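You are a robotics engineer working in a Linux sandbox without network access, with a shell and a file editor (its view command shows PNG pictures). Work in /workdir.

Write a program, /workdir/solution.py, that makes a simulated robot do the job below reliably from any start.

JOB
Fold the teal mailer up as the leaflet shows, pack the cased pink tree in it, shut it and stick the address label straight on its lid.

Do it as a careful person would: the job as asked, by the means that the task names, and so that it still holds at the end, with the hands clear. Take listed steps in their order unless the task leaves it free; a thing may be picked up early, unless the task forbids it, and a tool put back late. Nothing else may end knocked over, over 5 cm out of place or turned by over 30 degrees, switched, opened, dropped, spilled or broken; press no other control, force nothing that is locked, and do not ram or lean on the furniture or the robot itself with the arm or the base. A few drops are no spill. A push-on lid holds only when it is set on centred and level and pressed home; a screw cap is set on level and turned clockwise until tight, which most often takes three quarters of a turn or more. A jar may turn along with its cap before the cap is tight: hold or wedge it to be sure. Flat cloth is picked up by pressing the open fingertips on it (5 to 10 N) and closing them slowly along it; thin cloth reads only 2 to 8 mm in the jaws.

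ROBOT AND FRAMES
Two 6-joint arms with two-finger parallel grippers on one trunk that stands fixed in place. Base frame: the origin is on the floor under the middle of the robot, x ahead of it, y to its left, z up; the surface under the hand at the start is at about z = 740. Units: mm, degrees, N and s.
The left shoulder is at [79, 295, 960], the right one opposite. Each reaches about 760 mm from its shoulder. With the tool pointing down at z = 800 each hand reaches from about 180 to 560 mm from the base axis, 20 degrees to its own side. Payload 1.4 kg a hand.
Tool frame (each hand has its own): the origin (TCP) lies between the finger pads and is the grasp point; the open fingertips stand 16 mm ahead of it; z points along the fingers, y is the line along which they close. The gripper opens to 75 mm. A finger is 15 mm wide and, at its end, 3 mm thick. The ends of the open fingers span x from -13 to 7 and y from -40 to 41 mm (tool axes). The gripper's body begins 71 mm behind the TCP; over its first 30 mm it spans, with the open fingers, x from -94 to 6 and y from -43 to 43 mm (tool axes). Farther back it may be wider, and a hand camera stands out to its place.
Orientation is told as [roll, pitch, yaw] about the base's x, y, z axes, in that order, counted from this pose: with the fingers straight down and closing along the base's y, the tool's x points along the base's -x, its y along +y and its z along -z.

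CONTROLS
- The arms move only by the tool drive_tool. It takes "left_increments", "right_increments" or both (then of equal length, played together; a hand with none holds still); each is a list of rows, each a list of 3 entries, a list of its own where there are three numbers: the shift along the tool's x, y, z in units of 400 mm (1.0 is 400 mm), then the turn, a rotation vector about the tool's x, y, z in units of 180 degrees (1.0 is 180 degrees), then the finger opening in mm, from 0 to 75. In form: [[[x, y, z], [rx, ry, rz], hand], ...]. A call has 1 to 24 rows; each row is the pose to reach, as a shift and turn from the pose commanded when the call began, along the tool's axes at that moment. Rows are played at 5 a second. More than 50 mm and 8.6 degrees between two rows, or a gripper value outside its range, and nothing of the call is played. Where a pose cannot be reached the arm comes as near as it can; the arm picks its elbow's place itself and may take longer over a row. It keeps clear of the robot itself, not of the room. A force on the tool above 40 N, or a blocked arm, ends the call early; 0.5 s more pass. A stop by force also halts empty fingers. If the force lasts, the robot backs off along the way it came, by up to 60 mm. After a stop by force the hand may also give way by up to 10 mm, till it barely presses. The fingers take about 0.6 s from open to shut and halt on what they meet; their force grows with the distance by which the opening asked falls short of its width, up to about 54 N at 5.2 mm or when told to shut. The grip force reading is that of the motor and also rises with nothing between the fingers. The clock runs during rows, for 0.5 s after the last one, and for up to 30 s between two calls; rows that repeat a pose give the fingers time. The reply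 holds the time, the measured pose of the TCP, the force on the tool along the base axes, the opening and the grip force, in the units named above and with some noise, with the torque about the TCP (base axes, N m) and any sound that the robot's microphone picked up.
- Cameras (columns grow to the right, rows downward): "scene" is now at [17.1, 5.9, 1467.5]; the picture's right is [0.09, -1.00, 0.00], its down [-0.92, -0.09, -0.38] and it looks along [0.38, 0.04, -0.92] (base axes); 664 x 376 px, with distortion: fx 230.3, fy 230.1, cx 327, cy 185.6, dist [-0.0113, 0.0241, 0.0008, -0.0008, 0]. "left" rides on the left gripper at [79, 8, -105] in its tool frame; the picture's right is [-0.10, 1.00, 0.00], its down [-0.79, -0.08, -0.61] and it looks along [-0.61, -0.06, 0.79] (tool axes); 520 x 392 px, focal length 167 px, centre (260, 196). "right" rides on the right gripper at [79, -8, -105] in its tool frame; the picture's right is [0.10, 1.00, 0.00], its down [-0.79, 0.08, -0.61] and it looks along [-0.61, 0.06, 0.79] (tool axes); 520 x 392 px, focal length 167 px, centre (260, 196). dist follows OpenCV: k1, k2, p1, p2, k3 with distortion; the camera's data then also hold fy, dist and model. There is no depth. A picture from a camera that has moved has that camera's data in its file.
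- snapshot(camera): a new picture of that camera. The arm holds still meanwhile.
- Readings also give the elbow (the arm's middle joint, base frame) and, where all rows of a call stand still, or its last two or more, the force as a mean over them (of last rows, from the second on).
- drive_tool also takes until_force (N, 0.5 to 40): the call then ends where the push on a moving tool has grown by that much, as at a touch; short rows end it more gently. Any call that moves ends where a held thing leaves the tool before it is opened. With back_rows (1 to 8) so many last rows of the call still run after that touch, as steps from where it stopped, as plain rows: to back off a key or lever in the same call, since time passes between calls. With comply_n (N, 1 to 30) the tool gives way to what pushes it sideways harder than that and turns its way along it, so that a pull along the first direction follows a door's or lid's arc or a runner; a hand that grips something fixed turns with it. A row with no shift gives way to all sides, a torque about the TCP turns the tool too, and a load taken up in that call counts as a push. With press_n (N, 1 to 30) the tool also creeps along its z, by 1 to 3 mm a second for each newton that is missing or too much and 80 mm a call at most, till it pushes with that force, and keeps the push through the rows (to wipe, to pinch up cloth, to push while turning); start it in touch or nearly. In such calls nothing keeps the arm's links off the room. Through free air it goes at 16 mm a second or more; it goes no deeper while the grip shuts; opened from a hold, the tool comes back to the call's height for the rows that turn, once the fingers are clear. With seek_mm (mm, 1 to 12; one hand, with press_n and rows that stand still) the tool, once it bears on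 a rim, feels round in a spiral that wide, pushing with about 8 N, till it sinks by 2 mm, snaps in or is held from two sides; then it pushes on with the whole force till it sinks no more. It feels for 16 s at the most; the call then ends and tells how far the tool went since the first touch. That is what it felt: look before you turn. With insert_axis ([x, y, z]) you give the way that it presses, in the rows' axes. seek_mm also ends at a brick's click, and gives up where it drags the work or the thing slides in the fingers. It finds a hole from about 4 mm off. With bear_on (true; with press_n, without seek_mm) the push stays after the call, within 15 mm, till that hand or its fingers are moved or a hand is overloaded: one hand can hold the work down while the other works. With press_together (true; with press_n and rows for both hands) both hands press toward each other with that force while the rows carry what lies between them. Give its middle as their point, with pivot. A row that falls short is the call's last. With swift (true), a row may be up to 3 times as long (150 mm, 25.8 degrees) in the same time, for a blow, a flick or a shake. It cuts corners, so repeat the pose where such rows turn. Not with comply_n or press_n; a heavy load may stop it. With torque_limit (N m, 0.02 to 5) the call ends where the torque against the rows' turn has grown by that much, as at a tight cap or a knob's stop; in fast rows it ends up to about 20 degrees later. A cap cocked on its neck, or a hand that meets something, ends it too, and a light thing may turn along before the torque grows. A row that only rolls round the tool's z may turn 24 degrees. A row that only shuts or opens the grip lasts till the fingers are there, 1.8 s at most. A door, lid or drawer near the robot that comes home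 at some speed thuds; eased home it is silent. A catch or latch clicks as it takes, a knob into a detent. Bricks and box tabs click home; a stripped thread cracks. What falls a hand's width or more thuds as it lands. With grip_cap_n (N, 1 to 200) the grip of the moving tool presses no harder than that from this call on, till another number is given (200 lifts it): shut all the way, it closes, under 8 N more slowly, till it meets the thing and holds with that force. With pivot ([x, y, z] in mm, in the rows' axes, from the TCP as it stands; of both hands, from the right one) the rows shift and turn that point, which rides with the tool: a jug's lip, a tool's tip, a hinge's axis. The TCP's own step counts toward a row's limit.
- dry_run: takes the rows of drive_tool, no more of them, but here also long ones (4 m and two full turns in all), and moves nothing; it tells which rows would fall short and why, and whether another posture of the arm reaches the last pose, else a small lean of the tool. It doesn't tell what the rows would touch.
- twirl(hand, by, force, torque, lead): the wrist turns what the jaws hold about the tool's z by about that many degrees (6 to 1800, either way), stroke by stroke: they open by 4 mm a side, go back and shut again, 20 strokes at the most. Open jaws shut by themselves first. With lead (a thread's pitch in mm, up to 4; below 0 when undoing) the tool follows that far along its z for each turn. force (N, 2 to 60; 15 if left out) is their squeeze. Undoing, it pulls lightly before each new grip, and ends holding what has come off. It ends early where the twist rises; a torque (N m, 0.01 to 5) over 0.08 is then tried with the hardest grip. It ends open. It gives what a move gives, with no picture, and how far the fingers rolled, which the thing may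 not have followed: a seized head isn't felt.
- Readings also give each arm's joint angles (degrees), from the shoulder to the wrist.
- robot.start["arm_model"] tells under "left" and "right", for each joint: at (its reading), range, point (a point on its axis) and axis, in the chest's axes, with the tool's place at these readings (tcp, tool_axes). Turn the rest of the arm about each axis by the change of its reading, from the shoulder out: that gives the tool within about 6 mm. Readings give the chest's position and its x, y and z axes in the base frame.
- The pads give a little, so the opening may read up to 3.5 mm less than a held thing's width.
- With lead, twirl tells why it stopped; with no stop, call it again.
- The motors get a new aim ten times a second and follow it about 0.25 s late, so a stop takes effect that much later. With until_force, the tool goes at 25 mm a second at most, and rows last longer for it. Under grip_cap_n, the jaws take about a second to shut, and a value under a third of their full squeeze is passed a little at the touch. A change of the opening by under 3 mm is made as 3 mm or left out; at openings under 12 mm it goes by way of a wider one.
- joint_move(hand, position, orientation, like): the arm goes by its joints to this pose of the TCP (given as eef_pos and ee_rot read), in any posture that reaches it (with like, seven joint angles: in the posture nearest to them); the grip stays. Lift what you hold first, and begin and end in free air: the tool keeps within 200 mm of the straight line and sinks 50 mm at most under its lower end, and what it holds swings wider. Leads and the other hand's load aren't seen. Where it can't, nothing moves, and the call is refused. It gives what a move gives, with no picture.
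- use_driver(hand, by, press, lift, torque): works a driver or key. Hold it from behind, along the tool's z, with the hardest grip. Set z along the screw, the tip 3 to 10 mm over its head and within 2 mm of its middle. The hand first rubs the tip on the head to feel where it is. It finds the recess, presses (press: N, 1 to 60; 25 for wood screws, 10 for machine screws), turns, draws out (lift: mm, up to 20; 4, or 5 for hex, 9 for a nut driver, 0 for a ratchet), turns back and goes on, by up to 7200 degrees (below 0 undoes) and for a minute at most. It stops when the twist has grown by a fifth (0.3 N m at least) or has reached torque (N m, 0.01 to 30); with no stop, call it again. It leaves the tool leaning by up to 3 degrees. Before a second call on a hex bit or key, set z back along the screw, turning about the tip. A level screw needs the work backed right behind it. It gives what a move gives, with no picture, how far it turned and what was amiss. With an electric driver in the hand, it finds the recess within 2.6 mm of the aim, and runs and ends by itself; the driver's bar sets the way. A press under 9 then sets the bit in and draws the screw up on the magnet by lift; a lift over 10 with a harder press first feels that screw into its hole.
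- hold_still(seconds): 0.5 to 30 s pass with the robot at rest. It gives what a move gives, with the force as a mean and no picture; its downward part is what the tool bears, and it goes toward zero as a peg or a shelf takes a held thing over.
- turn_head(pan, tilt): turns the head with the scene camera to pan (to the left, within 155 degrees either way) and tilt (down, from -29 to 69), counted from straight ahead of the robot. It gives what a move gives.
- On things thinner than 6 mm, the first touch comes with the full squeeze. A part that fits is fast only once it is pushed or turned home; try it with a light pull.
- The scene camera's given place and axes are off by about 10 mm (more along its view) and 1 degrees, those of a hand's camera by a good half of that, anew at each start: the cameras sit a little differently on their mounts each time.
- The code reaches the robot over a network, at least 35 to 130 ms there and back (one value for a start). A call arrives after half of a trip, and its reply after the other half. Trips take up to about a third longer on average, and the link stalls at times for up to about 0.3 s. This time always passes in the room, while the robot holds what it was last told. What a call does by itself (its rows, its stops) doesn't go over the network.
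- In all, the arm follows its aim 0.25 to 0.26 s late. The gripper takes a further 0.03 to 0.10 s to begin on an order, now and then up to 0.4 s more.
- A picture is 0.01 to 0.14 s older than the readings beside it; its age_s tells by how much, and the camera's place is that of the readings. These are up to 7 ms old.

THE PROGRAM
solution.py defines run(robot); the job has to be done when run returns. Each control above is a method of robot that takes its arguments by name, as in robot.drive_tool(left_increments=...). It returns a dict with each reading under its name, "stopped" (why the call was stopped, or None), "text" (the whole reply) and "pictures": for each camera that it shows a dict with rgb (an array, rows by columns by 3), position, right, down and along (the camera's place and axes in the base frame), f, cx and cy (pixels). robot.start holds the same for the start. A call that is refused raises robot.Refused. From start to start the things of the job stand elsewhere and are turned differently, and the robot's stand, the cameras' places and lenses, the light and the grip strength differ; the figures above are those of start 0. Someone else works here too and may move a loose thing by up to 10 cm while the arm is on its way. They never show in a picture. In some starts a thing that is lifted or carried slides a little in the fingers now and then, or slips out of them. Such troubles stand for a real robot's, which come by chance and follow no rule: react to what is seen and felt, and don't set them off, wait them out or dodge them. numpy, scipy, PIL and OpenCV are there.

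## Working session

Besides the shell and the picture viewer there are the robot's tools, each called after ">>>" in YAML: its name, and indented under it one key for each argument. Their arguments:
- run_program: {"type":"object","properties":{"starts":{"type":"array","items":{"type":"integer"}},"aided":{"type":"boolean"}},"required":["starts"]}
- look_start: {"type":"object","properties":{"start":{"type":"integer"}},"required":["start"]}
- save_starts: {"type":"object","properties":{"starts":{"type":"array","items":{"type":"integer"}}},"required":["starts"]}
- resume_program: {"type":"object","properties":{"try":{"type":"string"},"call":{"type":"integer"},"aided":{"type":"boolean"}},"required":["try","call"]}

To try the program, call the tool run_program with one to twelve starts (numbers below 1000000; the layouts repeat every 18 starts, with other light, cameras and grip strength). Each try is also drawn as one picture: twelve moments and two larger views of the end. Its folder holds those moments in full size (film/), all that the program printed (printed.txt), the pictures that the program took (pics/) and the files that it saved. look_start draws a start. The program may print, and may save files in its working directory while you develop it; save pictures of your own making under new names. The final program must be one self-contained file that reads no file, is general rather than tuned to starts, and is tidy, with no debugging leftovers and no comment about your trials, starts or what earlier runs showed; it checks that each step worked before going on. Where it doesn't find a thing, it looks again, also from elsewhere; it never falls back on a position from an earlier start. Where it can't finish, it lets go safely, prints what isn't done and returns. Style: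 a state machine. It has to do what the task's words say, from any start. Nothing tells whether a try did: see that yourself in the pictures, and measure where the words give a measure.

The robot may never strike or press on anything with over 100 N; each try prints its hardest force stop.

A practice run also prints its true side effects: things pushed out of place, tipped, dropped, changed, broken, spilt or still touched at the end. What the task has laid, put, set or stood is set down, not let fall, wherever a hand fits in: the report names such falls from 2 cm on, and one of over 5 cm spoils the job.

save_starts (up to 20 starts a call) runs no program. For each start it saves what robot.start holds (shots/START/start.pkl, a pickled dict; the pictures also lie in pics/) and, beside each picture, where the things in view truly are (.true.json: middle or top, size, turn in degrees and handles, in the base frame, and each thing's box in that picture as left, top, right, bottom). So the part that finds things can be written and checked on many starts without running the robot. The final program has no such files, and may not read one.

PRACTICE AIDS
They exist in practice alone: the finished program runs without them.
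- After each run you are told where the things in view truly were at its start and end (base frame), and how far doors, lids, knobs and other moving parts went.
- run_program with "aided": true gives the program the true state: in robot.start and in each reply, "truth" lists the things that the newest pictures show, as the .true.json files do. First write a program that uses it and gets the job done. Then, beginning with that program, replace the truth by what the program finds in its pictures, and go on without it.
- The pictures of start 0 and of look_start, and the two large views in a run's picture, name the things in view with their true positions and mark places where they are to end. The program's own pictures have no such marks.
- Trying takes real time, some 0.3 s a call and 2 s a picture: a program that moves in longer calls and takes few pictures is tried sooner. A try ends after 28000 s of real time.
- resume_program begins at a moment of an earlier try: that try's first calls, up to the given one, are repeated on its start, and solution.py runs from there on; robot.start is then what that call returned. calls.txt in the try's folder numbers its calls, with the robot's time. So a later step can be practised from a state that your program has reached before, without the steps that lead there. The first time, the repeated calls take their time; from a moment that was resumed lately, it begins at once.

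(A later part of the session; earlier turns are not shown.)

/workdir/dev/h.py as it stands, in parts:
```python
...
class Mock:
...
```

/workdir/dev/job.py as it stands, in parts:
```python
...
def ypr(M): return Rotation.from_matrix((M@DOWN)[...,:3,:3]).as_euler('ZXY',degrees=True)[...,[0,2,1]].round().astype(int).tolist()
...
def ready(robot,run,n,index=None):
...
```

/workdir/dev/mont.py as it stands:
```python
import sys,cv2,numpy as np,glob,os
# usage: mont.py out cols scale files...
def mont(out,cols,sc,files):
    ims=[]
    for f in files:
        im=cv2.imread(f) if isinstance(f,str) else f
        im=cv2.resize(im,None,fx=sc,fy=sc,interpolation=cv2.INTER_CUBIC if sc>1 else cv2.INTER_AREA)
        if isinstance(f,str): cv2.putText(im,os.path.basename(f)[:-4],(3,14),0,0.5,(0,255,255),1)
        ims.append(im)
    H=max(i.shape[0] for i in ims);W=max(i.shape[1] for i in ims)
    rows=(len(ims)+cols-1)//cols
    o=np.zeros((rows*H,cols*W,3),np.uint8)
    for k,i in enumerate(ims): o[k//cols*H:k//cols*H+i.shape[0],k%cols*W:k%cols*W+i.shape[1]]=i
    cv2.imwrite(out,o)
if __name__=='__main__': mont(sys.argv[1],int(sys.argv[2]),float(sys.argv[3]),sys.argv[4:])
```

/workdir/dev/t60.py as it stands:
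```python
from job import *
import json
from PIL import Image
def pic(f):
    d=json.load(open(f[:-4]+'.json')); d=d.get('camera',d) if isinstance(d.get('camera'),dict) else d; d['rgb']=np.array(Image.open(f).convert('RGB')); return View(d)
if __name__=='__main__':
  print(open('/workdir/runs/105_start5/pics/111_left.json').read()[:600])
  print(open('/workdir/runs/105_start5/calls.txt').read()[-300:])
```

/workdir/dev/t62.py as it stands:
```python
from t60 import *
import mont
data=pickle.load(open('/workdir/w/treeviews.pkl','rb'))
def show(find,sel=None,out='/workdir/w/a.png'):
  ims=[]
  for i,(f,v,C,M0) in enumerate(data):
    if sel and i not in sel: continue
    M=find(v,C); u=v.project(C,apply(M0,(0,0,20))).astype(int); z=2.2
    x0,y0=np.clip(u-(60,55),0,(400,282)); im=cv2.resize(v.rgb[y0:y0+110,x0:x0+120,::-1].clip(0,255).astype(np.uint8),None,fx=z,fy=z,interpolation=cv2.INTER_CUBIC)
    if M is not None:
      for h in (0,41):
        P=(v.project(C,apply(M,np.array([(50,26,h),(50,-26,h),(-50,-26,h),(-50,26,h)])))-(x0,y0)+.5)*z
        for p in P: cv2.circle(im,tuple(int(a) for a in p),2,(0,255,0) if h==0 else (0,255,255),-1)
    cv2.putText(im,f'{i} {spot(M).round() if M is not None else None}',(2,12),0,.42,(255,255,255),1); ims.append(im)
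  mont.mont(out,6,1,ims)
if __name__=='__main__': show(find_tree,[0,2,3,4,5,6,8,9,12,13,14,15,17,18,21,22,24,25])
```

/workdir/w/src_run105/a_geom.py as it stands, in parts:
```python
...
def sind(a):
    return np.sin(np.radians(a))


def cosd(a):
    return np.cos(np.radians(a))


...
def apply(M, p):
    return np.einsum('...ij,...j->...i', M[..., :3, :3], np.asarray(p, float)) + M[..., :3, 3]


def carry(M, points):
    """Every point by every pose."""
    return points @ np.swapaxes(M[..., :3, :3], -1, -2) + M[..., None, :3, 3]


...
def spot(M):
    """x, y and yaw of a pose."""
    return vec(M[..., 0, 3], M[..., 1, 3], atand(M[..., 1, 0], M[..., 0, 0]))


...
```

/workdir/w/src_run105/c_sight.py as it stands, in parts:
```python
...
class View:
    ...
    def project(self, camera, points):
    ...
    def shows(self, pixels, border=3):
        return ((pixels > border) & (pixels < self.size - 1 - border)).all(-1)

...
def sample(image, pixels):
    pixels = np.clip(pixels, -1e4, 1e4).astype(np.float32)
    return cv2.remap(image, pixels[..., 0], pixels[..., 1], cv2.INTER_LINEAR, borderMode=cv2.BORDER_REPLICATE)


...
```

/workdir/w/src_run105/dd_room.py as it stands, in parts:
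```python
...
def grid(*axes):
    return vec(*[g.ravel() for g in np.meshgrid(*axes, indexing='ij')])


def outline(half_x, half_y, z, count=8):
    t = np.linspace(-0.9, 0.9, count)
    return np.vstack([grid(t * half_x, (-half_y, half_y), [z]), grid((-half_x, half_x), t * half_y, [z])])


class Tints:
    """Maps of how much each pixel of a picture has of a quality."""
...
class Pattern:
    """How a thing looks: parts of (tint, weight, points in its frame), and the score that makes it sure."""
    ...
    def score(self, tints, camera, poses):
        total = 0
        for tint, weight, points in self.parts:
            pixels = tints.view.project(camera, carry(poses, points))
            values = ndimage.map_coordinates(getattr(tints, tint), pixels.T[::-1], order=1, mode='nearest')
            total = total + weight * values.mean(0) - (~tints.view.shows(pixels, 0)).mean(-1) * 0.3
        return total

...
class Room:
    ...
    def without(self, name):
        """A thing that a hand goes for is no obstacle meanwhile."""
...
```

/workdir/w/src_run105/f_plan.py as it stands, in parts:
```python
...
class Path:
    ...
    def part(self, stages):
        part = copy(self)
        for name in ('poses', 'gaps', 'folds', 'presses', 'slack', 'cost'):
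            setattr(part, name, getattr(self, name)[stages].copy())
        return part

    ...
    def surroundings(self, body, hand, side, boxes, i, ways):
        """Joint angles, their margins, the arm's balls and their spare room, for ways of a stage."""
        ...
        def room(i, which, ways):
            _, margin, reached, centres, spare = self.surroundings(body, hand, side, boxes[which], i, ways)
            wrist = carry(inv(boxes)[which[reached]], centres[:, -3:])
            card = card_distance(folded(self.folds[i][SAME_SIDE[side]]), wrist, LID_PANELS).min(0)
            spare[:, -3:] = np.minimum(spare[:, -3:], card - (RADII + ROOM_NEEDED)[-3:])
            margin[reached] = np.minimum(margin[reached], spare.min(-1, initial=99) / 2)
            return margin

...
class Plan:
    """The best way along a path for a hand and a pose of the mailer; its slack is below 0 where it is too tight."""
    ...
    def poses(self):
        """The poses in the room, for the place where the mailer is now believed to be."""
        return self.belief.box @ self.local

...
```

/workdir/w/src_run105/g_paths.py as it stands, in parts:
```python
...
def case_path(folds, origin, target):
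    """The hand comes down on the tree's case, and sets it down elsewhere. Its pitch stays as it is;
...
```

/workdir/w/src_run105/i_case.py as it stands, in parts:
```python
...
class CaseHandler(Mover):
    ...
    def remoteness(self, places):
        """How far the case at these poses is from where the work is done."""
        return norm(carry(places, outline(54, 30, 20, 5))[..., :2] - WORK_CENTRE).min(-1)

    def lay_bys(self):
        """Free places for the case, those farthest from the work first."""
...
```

View /workdir/w/a.png

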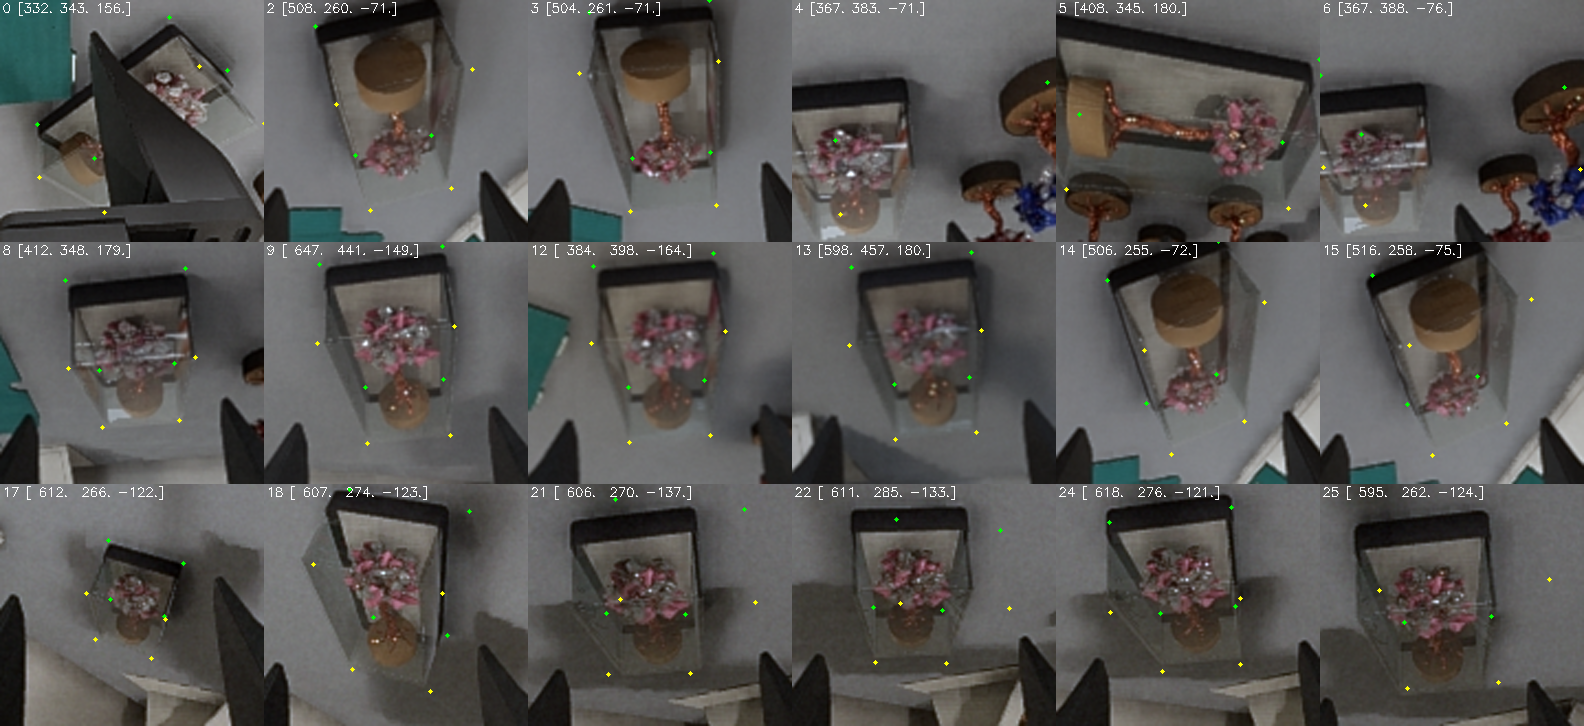

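```bash
cd /workdir; cat > dev/t63.py <<'E'
from t62 import *
def dark(s): return np.clip(2.2-4*s.view.rgb.max(2)/np.percentile(s.view.light,65),0,1)
Tints.dark=property(dark)
Tints.dark=cached_property(dark); Tints.dark.__set_name__(Tints,'dark')
H=float(sys.argv[1]) if len(sys.argv)>1 else 8
NEAR=Pattern(1.0,*TREE.parts[:2],('dark',1,outline(49.5,25.5,H*.25,12)),('dark',1,outline(49.5,25.5,H*.75,12)),('dark',-.5,outline(52,28,-2,12)),('dark',-.5,outline(46,22,H+3,12)),('dark',-.5,outline(54,30,H+2,12)))
def find(view,camera):
    tints, cells = Tints(view), grid(np.arange(150, 800, 7.0), np.arange(-450, 560, 7.0), [TABLE + 24])
    pixels = view.project(camera, cells)
    seen = view.shows(pixels) & (apply(inv(camera), cells)[:, 2] > 20)
    crowns = cells[seen & (sample(cv2.blur(tints.pink, (5, 5)), pixels[None])[0] > 0.3), None]
    yaws = np.arange(0, 360, 10)
    M=NEAR.find(tints, camera, vec(crowns[..., 0] - 24 * cosd(yaws), crowns[..., 1] - 24 * sind(yaws),yaws).reshape(-1, 3))
    print(len(crowns), None if M is None else NEAR.score(tints,camera,M[None]).round(2).tolist(),end='; ')
    return M
show(find,[0,2,3,4,5,6,8,9,12,13,14,15,17,18,21,22,24,25])
E
cd dev; export OMP_NUM_THREADS=1 OPENBLAS_NUM_THREADS=1; time python3 t63.py
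```

```text
50 [1.83]; 34 [1.83]; 100 [1.77]; 262 [1.84]; 147 [2.02]; 289 [1.89]; 287 [1.88]; 35 [1.87]; 39 [1.68]; 66 [1.75]; 29 [1.95]; 34 [1.92]; 73 [1.81]; 112 [1.71]; 175 [1.98]; 144 [1.88]; 172 [1.98]; 165 [1.87]; 
real	0m6.601s
user	0m6.385s
sys	0m0.212s
```

View /workdir/w/a.png

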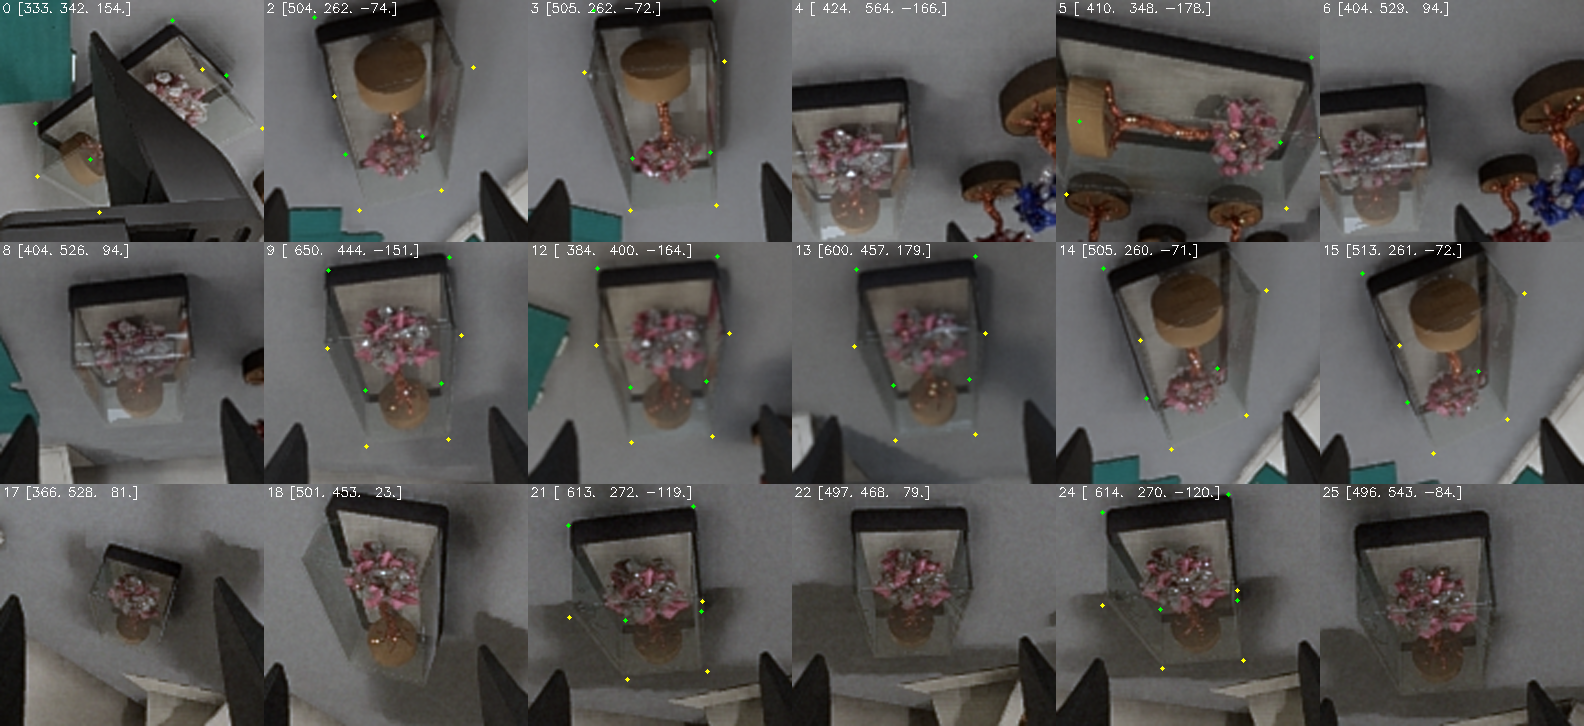

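```bash
cd /workdir; sed -i "s/^NEAR=.*/NEAR=Pattern(1.0,*TREE.parts[:2],('dark',2.4,np.vstack([outline(49.5,25.5,z,12) for z in (2,6)])),('dark',-2.6,np.vstack([outline(*size,12) for size in ((52,28,-2),(46,22,11),(54,30,10))])),('gaudy',-1.5,outline(56,32,0)))/" dev/t63.py; cd dev; export OMP_NUM_THREADS=1 OPENBLAS_NUM_THREADS=1; time python3 t63.py
```

```text
50 [1.46]; 34 [1.58]; 100 [1.57]; 262 [1.26]; 147 [1.74]; 289 [1.17]; 287 [1.3]; 35 [1.67]; 39 [1.53]; 66 [1.56]; 29 [1.72]; 34 [1.7]; 73 [1.21]; 112 [1.75]; 175 [1.73]; 144 [1.48]; 172 [1.77]; 165 [1.56]; 
real	0m8.079s
user	0m7.725s
sys	0m0.347s
```

View /workdir/w/a.png

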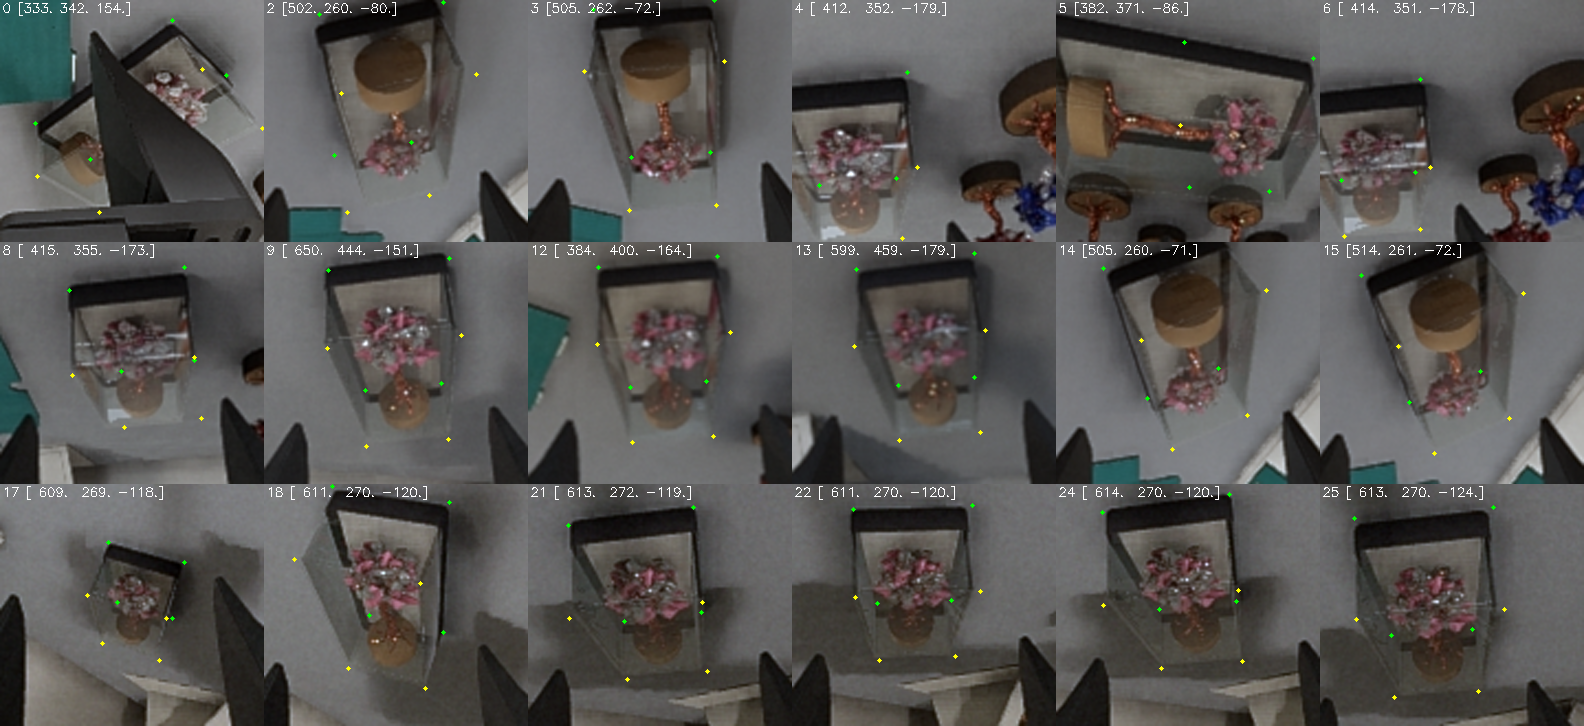

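```bash
cd /workdir; cat > dev/t64.py <<'E'
from job import *
b=ready(Mock(),'105_start0',57,2); print(spot(b.room.tree),spot(b.belief.box))
box=b.belief.box
with b.room.without('tree') as pose:
    path=case_path(b.belief.folds,inv(box)@pose,inv(box)@pose).part(slice(2))
    for hand in SIDE:
        p=Plan(b,hand,'left',path,box,NOBODY); print(hand,p.slack,np.sort(p.slacks)[-5:],np.sort(path.slack[0])[-3:])
        for i in (0,1):
            q,m,r,c,sp=path.surroundings(b,hand,'left',box,i,np.arange(path.slack.shape[1])); w=np.flatnonzero(r)
            k=np.argsort(-np.minimum(m[r],sp.min(1)))[:6] if r.any() else []
            for j in k: print(i,ypr(path.poses[i,w[j]]),m[w[j]].round(),sp[j].min().round(),sp[j].argmin(),c[j,sp[j].argmin()])
P=b.lay_bys(); print(len(P),b.remoteness(b.room.tree),b.remoteness(P)[:5],(b.remoteness(P)>b.remoteness(b.room.tree)+50).sum())
im=np.zeros(b.room.clutter[0][0].shape+(3,),np.uint8)
for k,(f,top) in enumerate(b.room.clutter): im[...,k]=(f<=0)*255
for p in carry(b.room.tree,outline(50,26,0,20)): im[int(p[0]/4),int((p[1]+800)/4)]=(0,0,255)
cv2.imwrite('/workdir/w/a.png',cv2.resize(im[::-1,:180:-1],None,fx=3,fy=3))
E
cd dev; export OMP_NUM_THREADS=1 OPENBLAS_NUM_THREADS=1; time python3 t64.py; ls ../runs/105_start0/pics | grep scene.png | head -8; python3 mont.py ../w/b.png 2 1.2 ../runs/105_start0/pics/0[56][0-9]_scene.png ../runs/105_start0/pics/06[0-9]_left.png
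```

```text
[436.2 499.4  25.5] [304.  111.7  30.2]
left -13.0 [-13. -13. -13. -13. -13.] [13.2 13.2 13.2]
0 [-5, -10, 30] 25.0 19.0 22 [462.1 439.4 809. ]
0 [-5, -10, 30] 25.0 19.0 22 [462.1 439.4 809. ]
0 [-5, -20, 30] 35.0 18.0 0 [408.7 494.1 833.8]
0 [-5, -20, 30] 35.0 18.0 0 [408.7 494.1 833.8]
0 [-5, -10, 22] 26.0 16.0 19 [451.2 444.8 807.4]
0 [-5, -10, 22] 26.0 16.0 19 [451.2 444.8 807.4]
1 [-5, -40, 30] 44.0 -13.0 8 [409.  519.  801.1]
1 [-5, -40, 30] 44.0 -13.0 8 [409.  519.  801.1]
1 [-5, -30, 22] 41.0 -13.0 8 [409.7 522.6 797.5]
1 [-5, -30, 22] 41.0 -13.0 8 [409.7 522.6 797.5]
1 [-5, -30, 30] 41.0 -13.0 8 [411.6 518.8 803.3]
1 [-5, -30, 30] 41.0 -13.0 8 [411.6 518.8 803.3]
right -99.0 [-99. -99. -99. -99. -99.] [13.2 13.2 13.2]
1106 402.1914285485214 [447.9 452.6 439.6 460.2 439.5] 14
000_scene.png
020_scene.png
054_scene.png
057_scene.png
067_scene.png
087_scene.png
089_scene.png
091_scene.png
real	0m1.149s
user	0m0.996s
sys	0m0.144s
```

View /workdir/w/b.png

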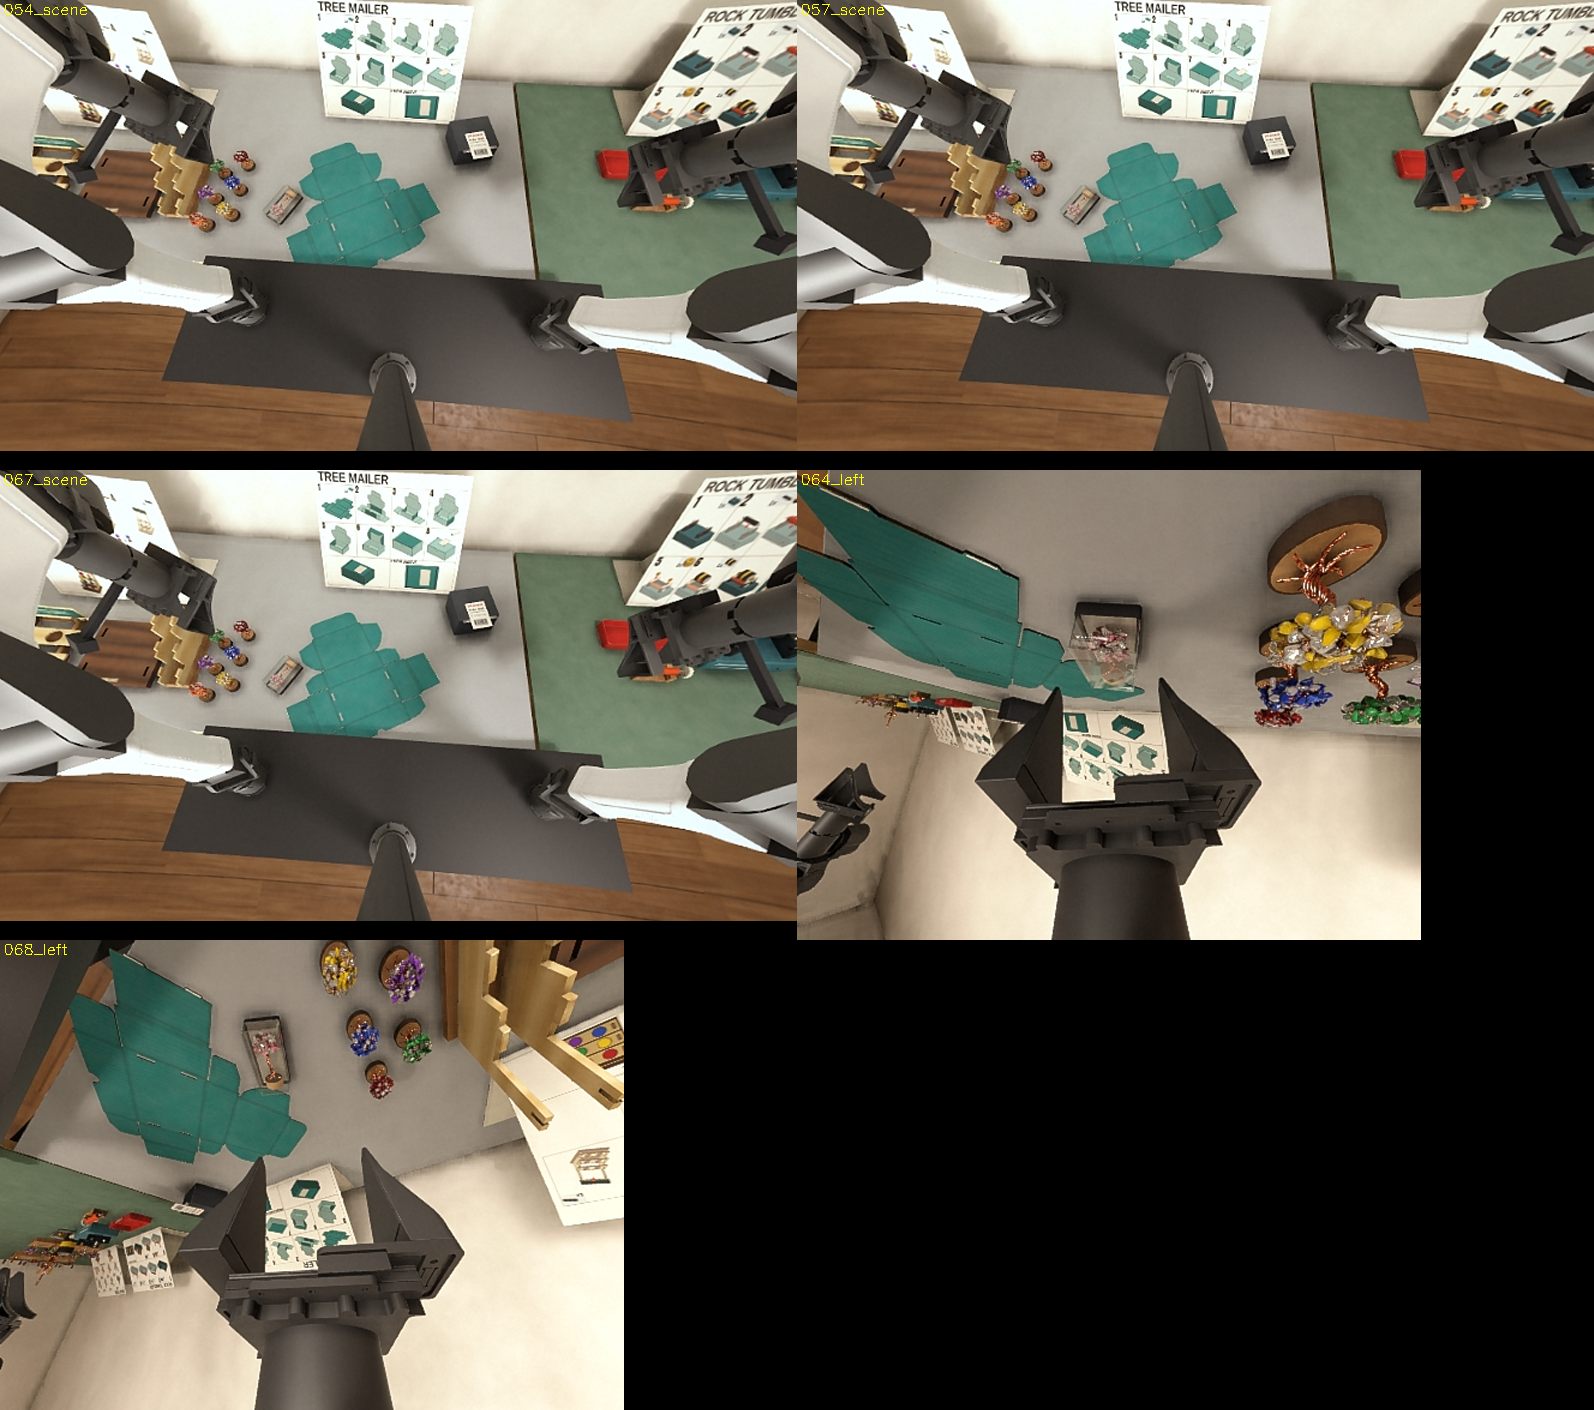

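```bash
cd /workdir; awk '$1>=468 && $1<=484' runs/105_start3/log.txt | cut -c1-170; echo; awk '$1>=494 && $1<=512' runs/105_start12/log.txt | cut -c1-190; grep -h 'force on the tool' runs/10[35]_*/printed.txt | cut -c1-110
```

```text
468 LOOK scene left right 0.79 1080 4.7s front ?/81 back ?/63 Linner 24/24 Rinner ?/26 Rwing ?/4 box 260 123 -26
469 l [-76.8 293.5 261.1] err [0.4 0.7 1.2] rot [0 -0 0] F [-0 0 1] gap 26>26.5 0N travel<approach
470 l [-73.2 55.6 85.2] err [-0.2 0.7 -0.9] rot [0 -0 0] F [3 -0 1] gap 26>26.5 0N travel<approach
471 LOOK left 0.70 172 1.1s front 79/79 back 62/59 lid -1/5 Linner 24/28 Rinner ?/26 Rwing ?/8 box 261 123 -26
472 l [-77.8 65.2 97.7] err [0.3 1.0 -1.4] rot [0 -0 -0] F [-2 -4 3] gap 26>26.5 0N settle<approach
473 l [-68.6 64.4 46.8] err [-0.5 0.2 -1.3] rot [-0 -0 -0] F [0 -3 2] gap 26>26.5 0N take_card<steer
474 l [-68.8 63.5 46.2] err [-0.6 -0.7 -1.8] rot [-0 -0 -0] F [1 0 2] gap 12>11.6 0N take_card<steer
475 l [-68.3 63.4 46.8] err [-0.2 -0.8 -1.3] rot [-0 -0 0] F [2 1 1] gap 0>2.4 52N take_card<steer
476 l [-62.0 35.2 46.1] err [-49.0 4.8 -2.8] rot [4 7 -10] F [12 -15 -24] gap 0>4.7 52N steer<advance
477 l [-66.5 33.5 46.8] err [0.0 0.0 0.0] rot [-0 -0 0] F [0 0 0] gap 0>2.6 52N settle<steer
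478 l [-65.3 33.4 46.6] err [1.2 -0.1 -0.2] rot [-0 -0 0] F [-1 0 1] gap 0>2.5 52N back_off<recover
479 l [-64.7 34.0 46.6] err [0.0 0.0 0.0] rot [0 0 -0] F [0 0 0] gap 26>26.4 0N back_off<recover
480 l [-74.0 291.2 276.6] err [4.0 -2.1 0.3] rot [-0 0 1] F [-8 1 -2] gap 26>26.4 0N travel<park
483 LOOK scene left right 0.81 1185 3.5s front ?/81 back ?/57 Linner 24/25 Rfear ?/7 Rinner ?/25 Rwing ?/4 box 262 109 -14
484 l [-73.2 71.0 96.5] err [0.5 3.5 -0.5] rot [0 0 0] F [-0 -11 -1] gap 26>26.4 0N travel<approach

494 LOOK scene left right 0.82 1076 5.6s front ?/77 back ?/72 Lfear 76/76 Lbear ?/76 Linner 24/23 Lwing ?/3 Rfear ?/76 Rbear ?/80 Rinner ?/25 box 419 138 -21
495 l [-190.9 227.7 261.1] err [0.9 -0.9 1.3] rot [0 -0 -0] F [-2 0 -1] gap 26>25.9 0N travel<approach
496 l [-76.8 -39.0 84.0] err [1.5 -1.0 -1.1] rot [0 0 -0] F [-5 3 -0] gap 26>25.9 0N travel<approach
497 LOOK left 0.83 148 0.1s front 75/77 back 71/72 Lfear 76/76 Lbear 75/76 Linner ?/23 Lwing ?/3 Rfear 76/77 Rbear 76/79 Rinner 25/25 box 419 138 -21
498 l [-82.8 -43.1 97.9] err [-0.4 0.3 -2.2] rot [0 0 -0] F [-4 1 2] gap 26>25.9 0N settle<approach
499 l [-82.1 -43.9 101.2] err [0.4 -0.5 1.1] rot [-0 -0 -0] F [-3 1 1] gap 26>25.9 0N settle<approach
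500 l [-72.1 -43.8 47.9] err [-1.6 -0.4 -1.7] rot [0 0 0] F [1 1 -0] gap 26>25.9 0N take_card<hold
501 l [-72.5 -42.6 46.8] err [-2.1 0.8 -2.7] rot [0 0 -0] F [1 -0 0] gap 12>11.8 0N take_card<hold
502 l [-70.5 -43.5 47.4] err [-0.0 -0.1 -2.1] rot [0 -0 -0] F [2 -0 1] gap 0>2.4 44N take_card<hold
503 l [-60.4 -44.2 50.4] err [-1.4 -0.8 -0.5] rot [0 -0 0] F [5 -0 -0] gap 0>2.4 44N hold<fold
504 l [-60.2 -44.6 48.8] err [0.0 0.0 0.0] rot [-0 0 0] F [0 0 0] gap 0>2.4 45N bear<hold
505 l [-60.2 -44.6 48.9] err [0.0 0.0 0.0] rot [-0 -0 -0] F [1 -0 0] gap 0>2.4 45N back_off<recover
506 l [-59.9 -44.7 49.2] err [0.3 -0.1 0.4] rot [-0 -0 -0] F [1 -0 -0] gap 26>26.4 0N back_off<recover
507 l [-59.4 -46.1 92.6] err [0.7 2.4 -1.1] rot [-0 0 -0] F [0 -3 2] gap 26>26.4 0N back_off<recover
508 l [-194.9 230.7 275.8] err [-1.2 1.6 -0.5] rot [0 0 0] F [1 0 2] gap 26>26.4 0N travel<park
511 LOOK scene left right 0.84 1212 7.6s front ?/82 back ?/72 Lfear 76/76 Lbear ?/76 Linner 24/23 Lwing ?/3 Rfear ?/78 Rbear ?/80 Rinner ?/25 box 417 137 -21
512 l [-73.8 -28.8 100.4] err [-0.7 -1.7 -2.3] rot [-0 0 -0] F [-0 1 0] gap 26>26.4 0N travel<approach
  STOP 436 stopped in row 3 (right hand): the force on the tool passed its limit at 40 N (the readings are fro
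set the back wall: a move ended early: stopped in row 3 (right hand): the force on the tool passed its limit a
  STOP 773 stopped in row 2 (left hand): the force on the tool passed its limit at 64 N (the readings are from
close the left side: a move ended early: stopped in row 2 (left hand): the force on the tool passed its limit 
  STOP 504 stopped in row 2 (left hand): the force on the tool passed its limit at 40 N (the readings are from
straighten the back wall: a move ended early: stopped in row 2 (left hand): the force on the tool passed its l
  STOP 477 stopped in row 2 (left hand): the force on the tool passed its limit at 45 N (the readings are from
fold in the left back ear: a move ended early: stopped in row 2 (left hand): the force on the tool passed its 
```

```bash
cd /workdir; sed -n '60,140p' runs/105_start3/printed.txt | cut -c1-230; sed -n '1,400p' runs/103_start7/printed.txt | cut -c1-200 | sed -n '/\[14\]/,$p' | head -40
```

```text
  spot [400.   0. -20.] 1s
  advance 742 6 True [400.   0. -20.] 35s
  use ll 2 [[0, -22, -58], [0, -22, 2]] hold front 26 6 at [401.   0. -20.] 42s
727-787 [15] crease the top of the left side: True | Louter ?/25 Ltop ?/26 Linner ?/45 Rinner 25/27 Rwing 4/5 | box 408 5 -20 est 405 0 -20 209s
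  use ll 13 [[0, -30, -42], [0, -30, 0]] hold front 26 6 at [405.   0. -20.] 0s
787-823 [16] close the left side: TROUBLE | front 89/88 back 64/59 Lfear 90/75 Lbear 90/74 Louter 90/16 Ltop 10/26 Linner 106/44 Rfear 77/80 Rbear 76/78 | box 410 3 -21 est 406 -1 -21 129s
close the left side: the side is jammed
  use ll 22 [[90, 4, 0], [90, 4, 0]] at [408.  -7. -22.] 0s
834-850 [17] press the left side home: False | front ?/77 back ?/65 Lfear ?/79 Lbear ?/35 Louter ?/91 Ltop ?/80 Linner ?/110 | box 409 -5 -21 est 407 -8 -22 34s
  use ll 18 [[0, -40, -42], [0, -40, 0]] hold front 26 6 at [407.  -8. -22.] 0s
850-877 [16] close the left side: TROUBLE | front 90/89 lid ?/-6 Lfear 87/54 Lbear 81/39 Louter 53/93 Ltop 42/80 Linner 68/111 | box 413 -9 -24 est 408 -9 -22 86s
close the left side: the side is jammed
  use ll 19 [[90, 4, 0], [90, 4, 0]] at [416. -10. -25.] 0s
888-905 [17] press the left side home: False | front ?/77 lid ?/-2 Lfear ?/80 Lbear ?/87 | box 416 -8 -24 est 414 -11 -24 34s
  use ll 18 [[0, -40, -42], [0, -40, 0]] hold front 26 6 at [414. -11. -24.] 0s
905-931 [16] close the left side: TROUBLE | front 90/90 back 62/57 lid ?/6 tuck ?/-6 Lfear 87/59 Lbear 86/143 Louter 55/98 Linner 68/177 Lwing 0/-3 Rbear 76/73 Rwing ?/9 | box 420 -12 -26 est 418 -12 -25 89s
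close the left side: the side is jammed
  use ll 17 [[90, 4, 0], [90, 4, 0]] at [420. -13. -26.] 0s
942-960 [17] press the left side home: False | front ?/78 back ?/66 lid ?/-5 tuck ?/1 Lfear ?/90 Lbear ?/34 Louter ?/42 Linner ?/103 Lwing ?/2 Rbear ?/77 Rwing 4/3 | box 421 -12 -25 est 419 -15 -26 33s
  spot [340. 140.   0.] 5s
  advance 976 7 True [340. 140.   0.] 45s
  use rr 3 [[0, -16, 58], [0, -16, -2]] hold front 26 3 at [341. 140.   0.] 62s
960-1017 [18] crease the top of the right side: True | back ?/62 Lfear ?/75 Lbear ?/83 Louter 41/34 Ltop 34/80 Linner 63/23 Rfear ?/76 Router ?/24 Rtop ?/52 Rinner ?/20 | box 353 145 1 est 351 143 0 236s
  spot [320.  40. -10.] 9s
  advance 1032 5 True [320.  40. -10.] 47s
  use rr 6 [[0, 0, 42], [0, 0, 0]] hold front 26 3 at [324.  39. -10.] 65s
1017-1067 [19] close the right side: TROUBLE | front 89/88 Lfear 85/78 Lbear 84/79 Louter 41/41 Linner 63/13 Rfear 105/78 Rbear 93/75 Router 91/17 Rtop 17/52 Rinner 96/15 | box 328 42 -10 est 324 40 -11 163s
close the right side: the side is jammed
  spot [320.  20.   0.] 10s
  advance 1092 3 True [320.  20.   0.] 39s
  spot [320. -80. -20.] 5s
  advance 1111 5 True [320. -80. -20.] 41s
  use rr 4 [[0, 0, 42], [0, 0, 0]] hold front 26 7 at [320. -82. -20.] 128s
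   fit 1127 right 0.54 165
1078-1152 [19] close the right side: TROUBLE | back 72/61 lid -8/-2 Lbear ?/88 Louter 41/33 Rfear 89/93 Rbear 150/88 Router 88/155 Rtop 36/52 Rinner 71/21 Rwing ?/11 | box 320 -80 -19 est 320 -83 -19 246s
close the right side: the side is jammed
  spot [340. -20.  10.] 10s
  advance 1179 4 True [340. -20.  10.] 49s
  use rr 7 [[0, -20, 42], [0, -20, 0]] hold front 26 2 at [344. -21.  10.] 76s
1163-1216 [19] close the right side: TROUBLE | back 56/63 Lbear ?/81 Louter 41/28 Linner 62/42 Rfear 90/39 Rbear 128/40 Router 61/152 Rtop 42/52 Rinner 78/31 Rwing -2/-5 | box 347 -18 10 est 346 -18 10 178s
close the right side: the side is jammed
  use rr 8 [[0, -20, 42], [0, -20, 0]] hold front 26 10 at [344. -21.   9.] 0s
1224-1251 [19] close the right side: TROUBLE | lid ?/-8 Router 60/156 Rtop 47/52 Rinner 72/95 Rwing -2/-10 | box 346 -19 10 est 346 -20 10 95s
close the right side: the side is jammed
Not done: close the right side; press the right side home; pack the tree; bend the tuck flap; bend the left wing; bend the right wing; line the mailer up; shut the lid; lay the label on the lid; press the label down
730-768 [14] straighten the back wall: True | front ?/81 back ?/85 | box 439 28 -22 est 443 39 -20 109s
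  use ll 0 [[0, -22, -58], [0, -22, 2]] hold front 6 at [443.  39. -20.] 0s
768-810 [15] crease the top of the left side: True | back ?/81 Louter ?/22 Ltop 52/61 Linner 20/12 | box 440 27 -21 est 444 38 -20 197s
  use ll 5 [[0, -40, -42], [0, -40, 0]] hold front 6 at [444.  38. -20.] 0s
  STOP 844 stopped in row 3 (left hand): the held thing left the tool; the commanded pose is now the measured one
  STOP 847 stopped in row 3 (left hand): the held thing left the tool; the commanded pose is now the measured one
  !! 854 heard: click, click
810-866 [16] close the left side: True | front ?/89 back ?/86 Lfear 90/90 Lbear ?/89 Louter ?/90 Ltop 79/80 Linner ?/100 Rinner 25/26 | box 443 29 -21 est 447 40 -19 209s
866-866 [17] press the left side home: True |  | box 443 29 -21 est 447 40 -19 0s
  spot [460. 180.  30.] 5s
  advance 885 7 True [460. 180.  30.] 45s
  use rr 2 [[0, -28, 58], [0, -28, -2]] hold front 2 at [463. 177.  30.] 56s
866-937 [18] crease the top of the right side: True | Rfear ?/84 Rbear ?/78 Router ?/21 Rtop ?/53 Rinner ?/13 | box 460 161 28 est 461 174 29 266s
  use rr 1 [[0, -40, 42], [0, -40, 0]] hold front 8 at [461. 174.  29.] 0s
  STOP 969 stopped in row 3 (right hand): the held thing left the tool; the commanded pose is now the measured one
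937-1024 [19] close the right side: True | Rfear ?/89 Rbear ?/89 Router ?/90 Rtop ?/79 Rinner ?/99 | box 450 155 27 est 453 168 29 413s
  use lr 15 [[-90, -4, 10], [-90, -4, 10]] at [453. 168.  29.] 0s
  !! 1034 heard: click, click
1024-1039 [20] press the right side home: True |  | box 450 155 27 est 452 168 28 22s
  spot [340.  20.  30.] 7s
  advance 1058 7 True [340.  20.  30.] 43s
  use ll 3 [[-90, -30, 0], [-90, -30, 0]] at [342.  26.  30.] 58s
  case to [342.  26. 120.] [334.0, 18.0, 763.0]
1039-1086 [21] pack the tree: True |  | box 337 15 29 est 342 26 30 112s
  use rr 0 [[-30, -20, 10], [-30, -30, 10]] hold lid 1 at [342.  26.  30.] 3s
   fit 1121 right 0.59 180
1086-1129 [22] bend the tuck flap: True | tuck 64/70 | box 335 15 28 est 340 25 29 160s
  use ll 3 [[30, 40, -40], [30, -10, -50]] hold tuck 7 at [340.  25.  29.] 2s
1129-1170 [23] bend the left wing: True | Lwing 91/87 | box 334 15 28 est 339 24 29 116s
  use rr 0 [[-75, 50, 40], [-90, 40, 40]] hold tuck 2 at [339.  24.  29.] 1s
   fit 1186 right 0.57 107
1170-1214 [24] bend the right wing: True | Rwing ?/87 | box 334 14 27 est 339 24 29 124s
  spot [380.  20.  30.] 3s
   fit 1217 left 0.49 131
  advance 1234 3 True [380.  20.  30.] 43s
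1214-1238 [25] line the mailer up: True |  | box 374 7 28 est 379 18 30 53s
  use ll 7 [[-90, -28, -25], [-90, -28, 2]] at [379.  18.  30.] 0s
1238-1271 [26] shut the lid: True | back ?/91 lid ?/90 tuck ?/89 Louter 90/90 Linner 100/100 | box 378 9 28 est 383 21 30 72s
   fit 1294 left 0.55 23
1271-1309 [27] lay the label on the lid: True |  | est 383 21 30 130s
```

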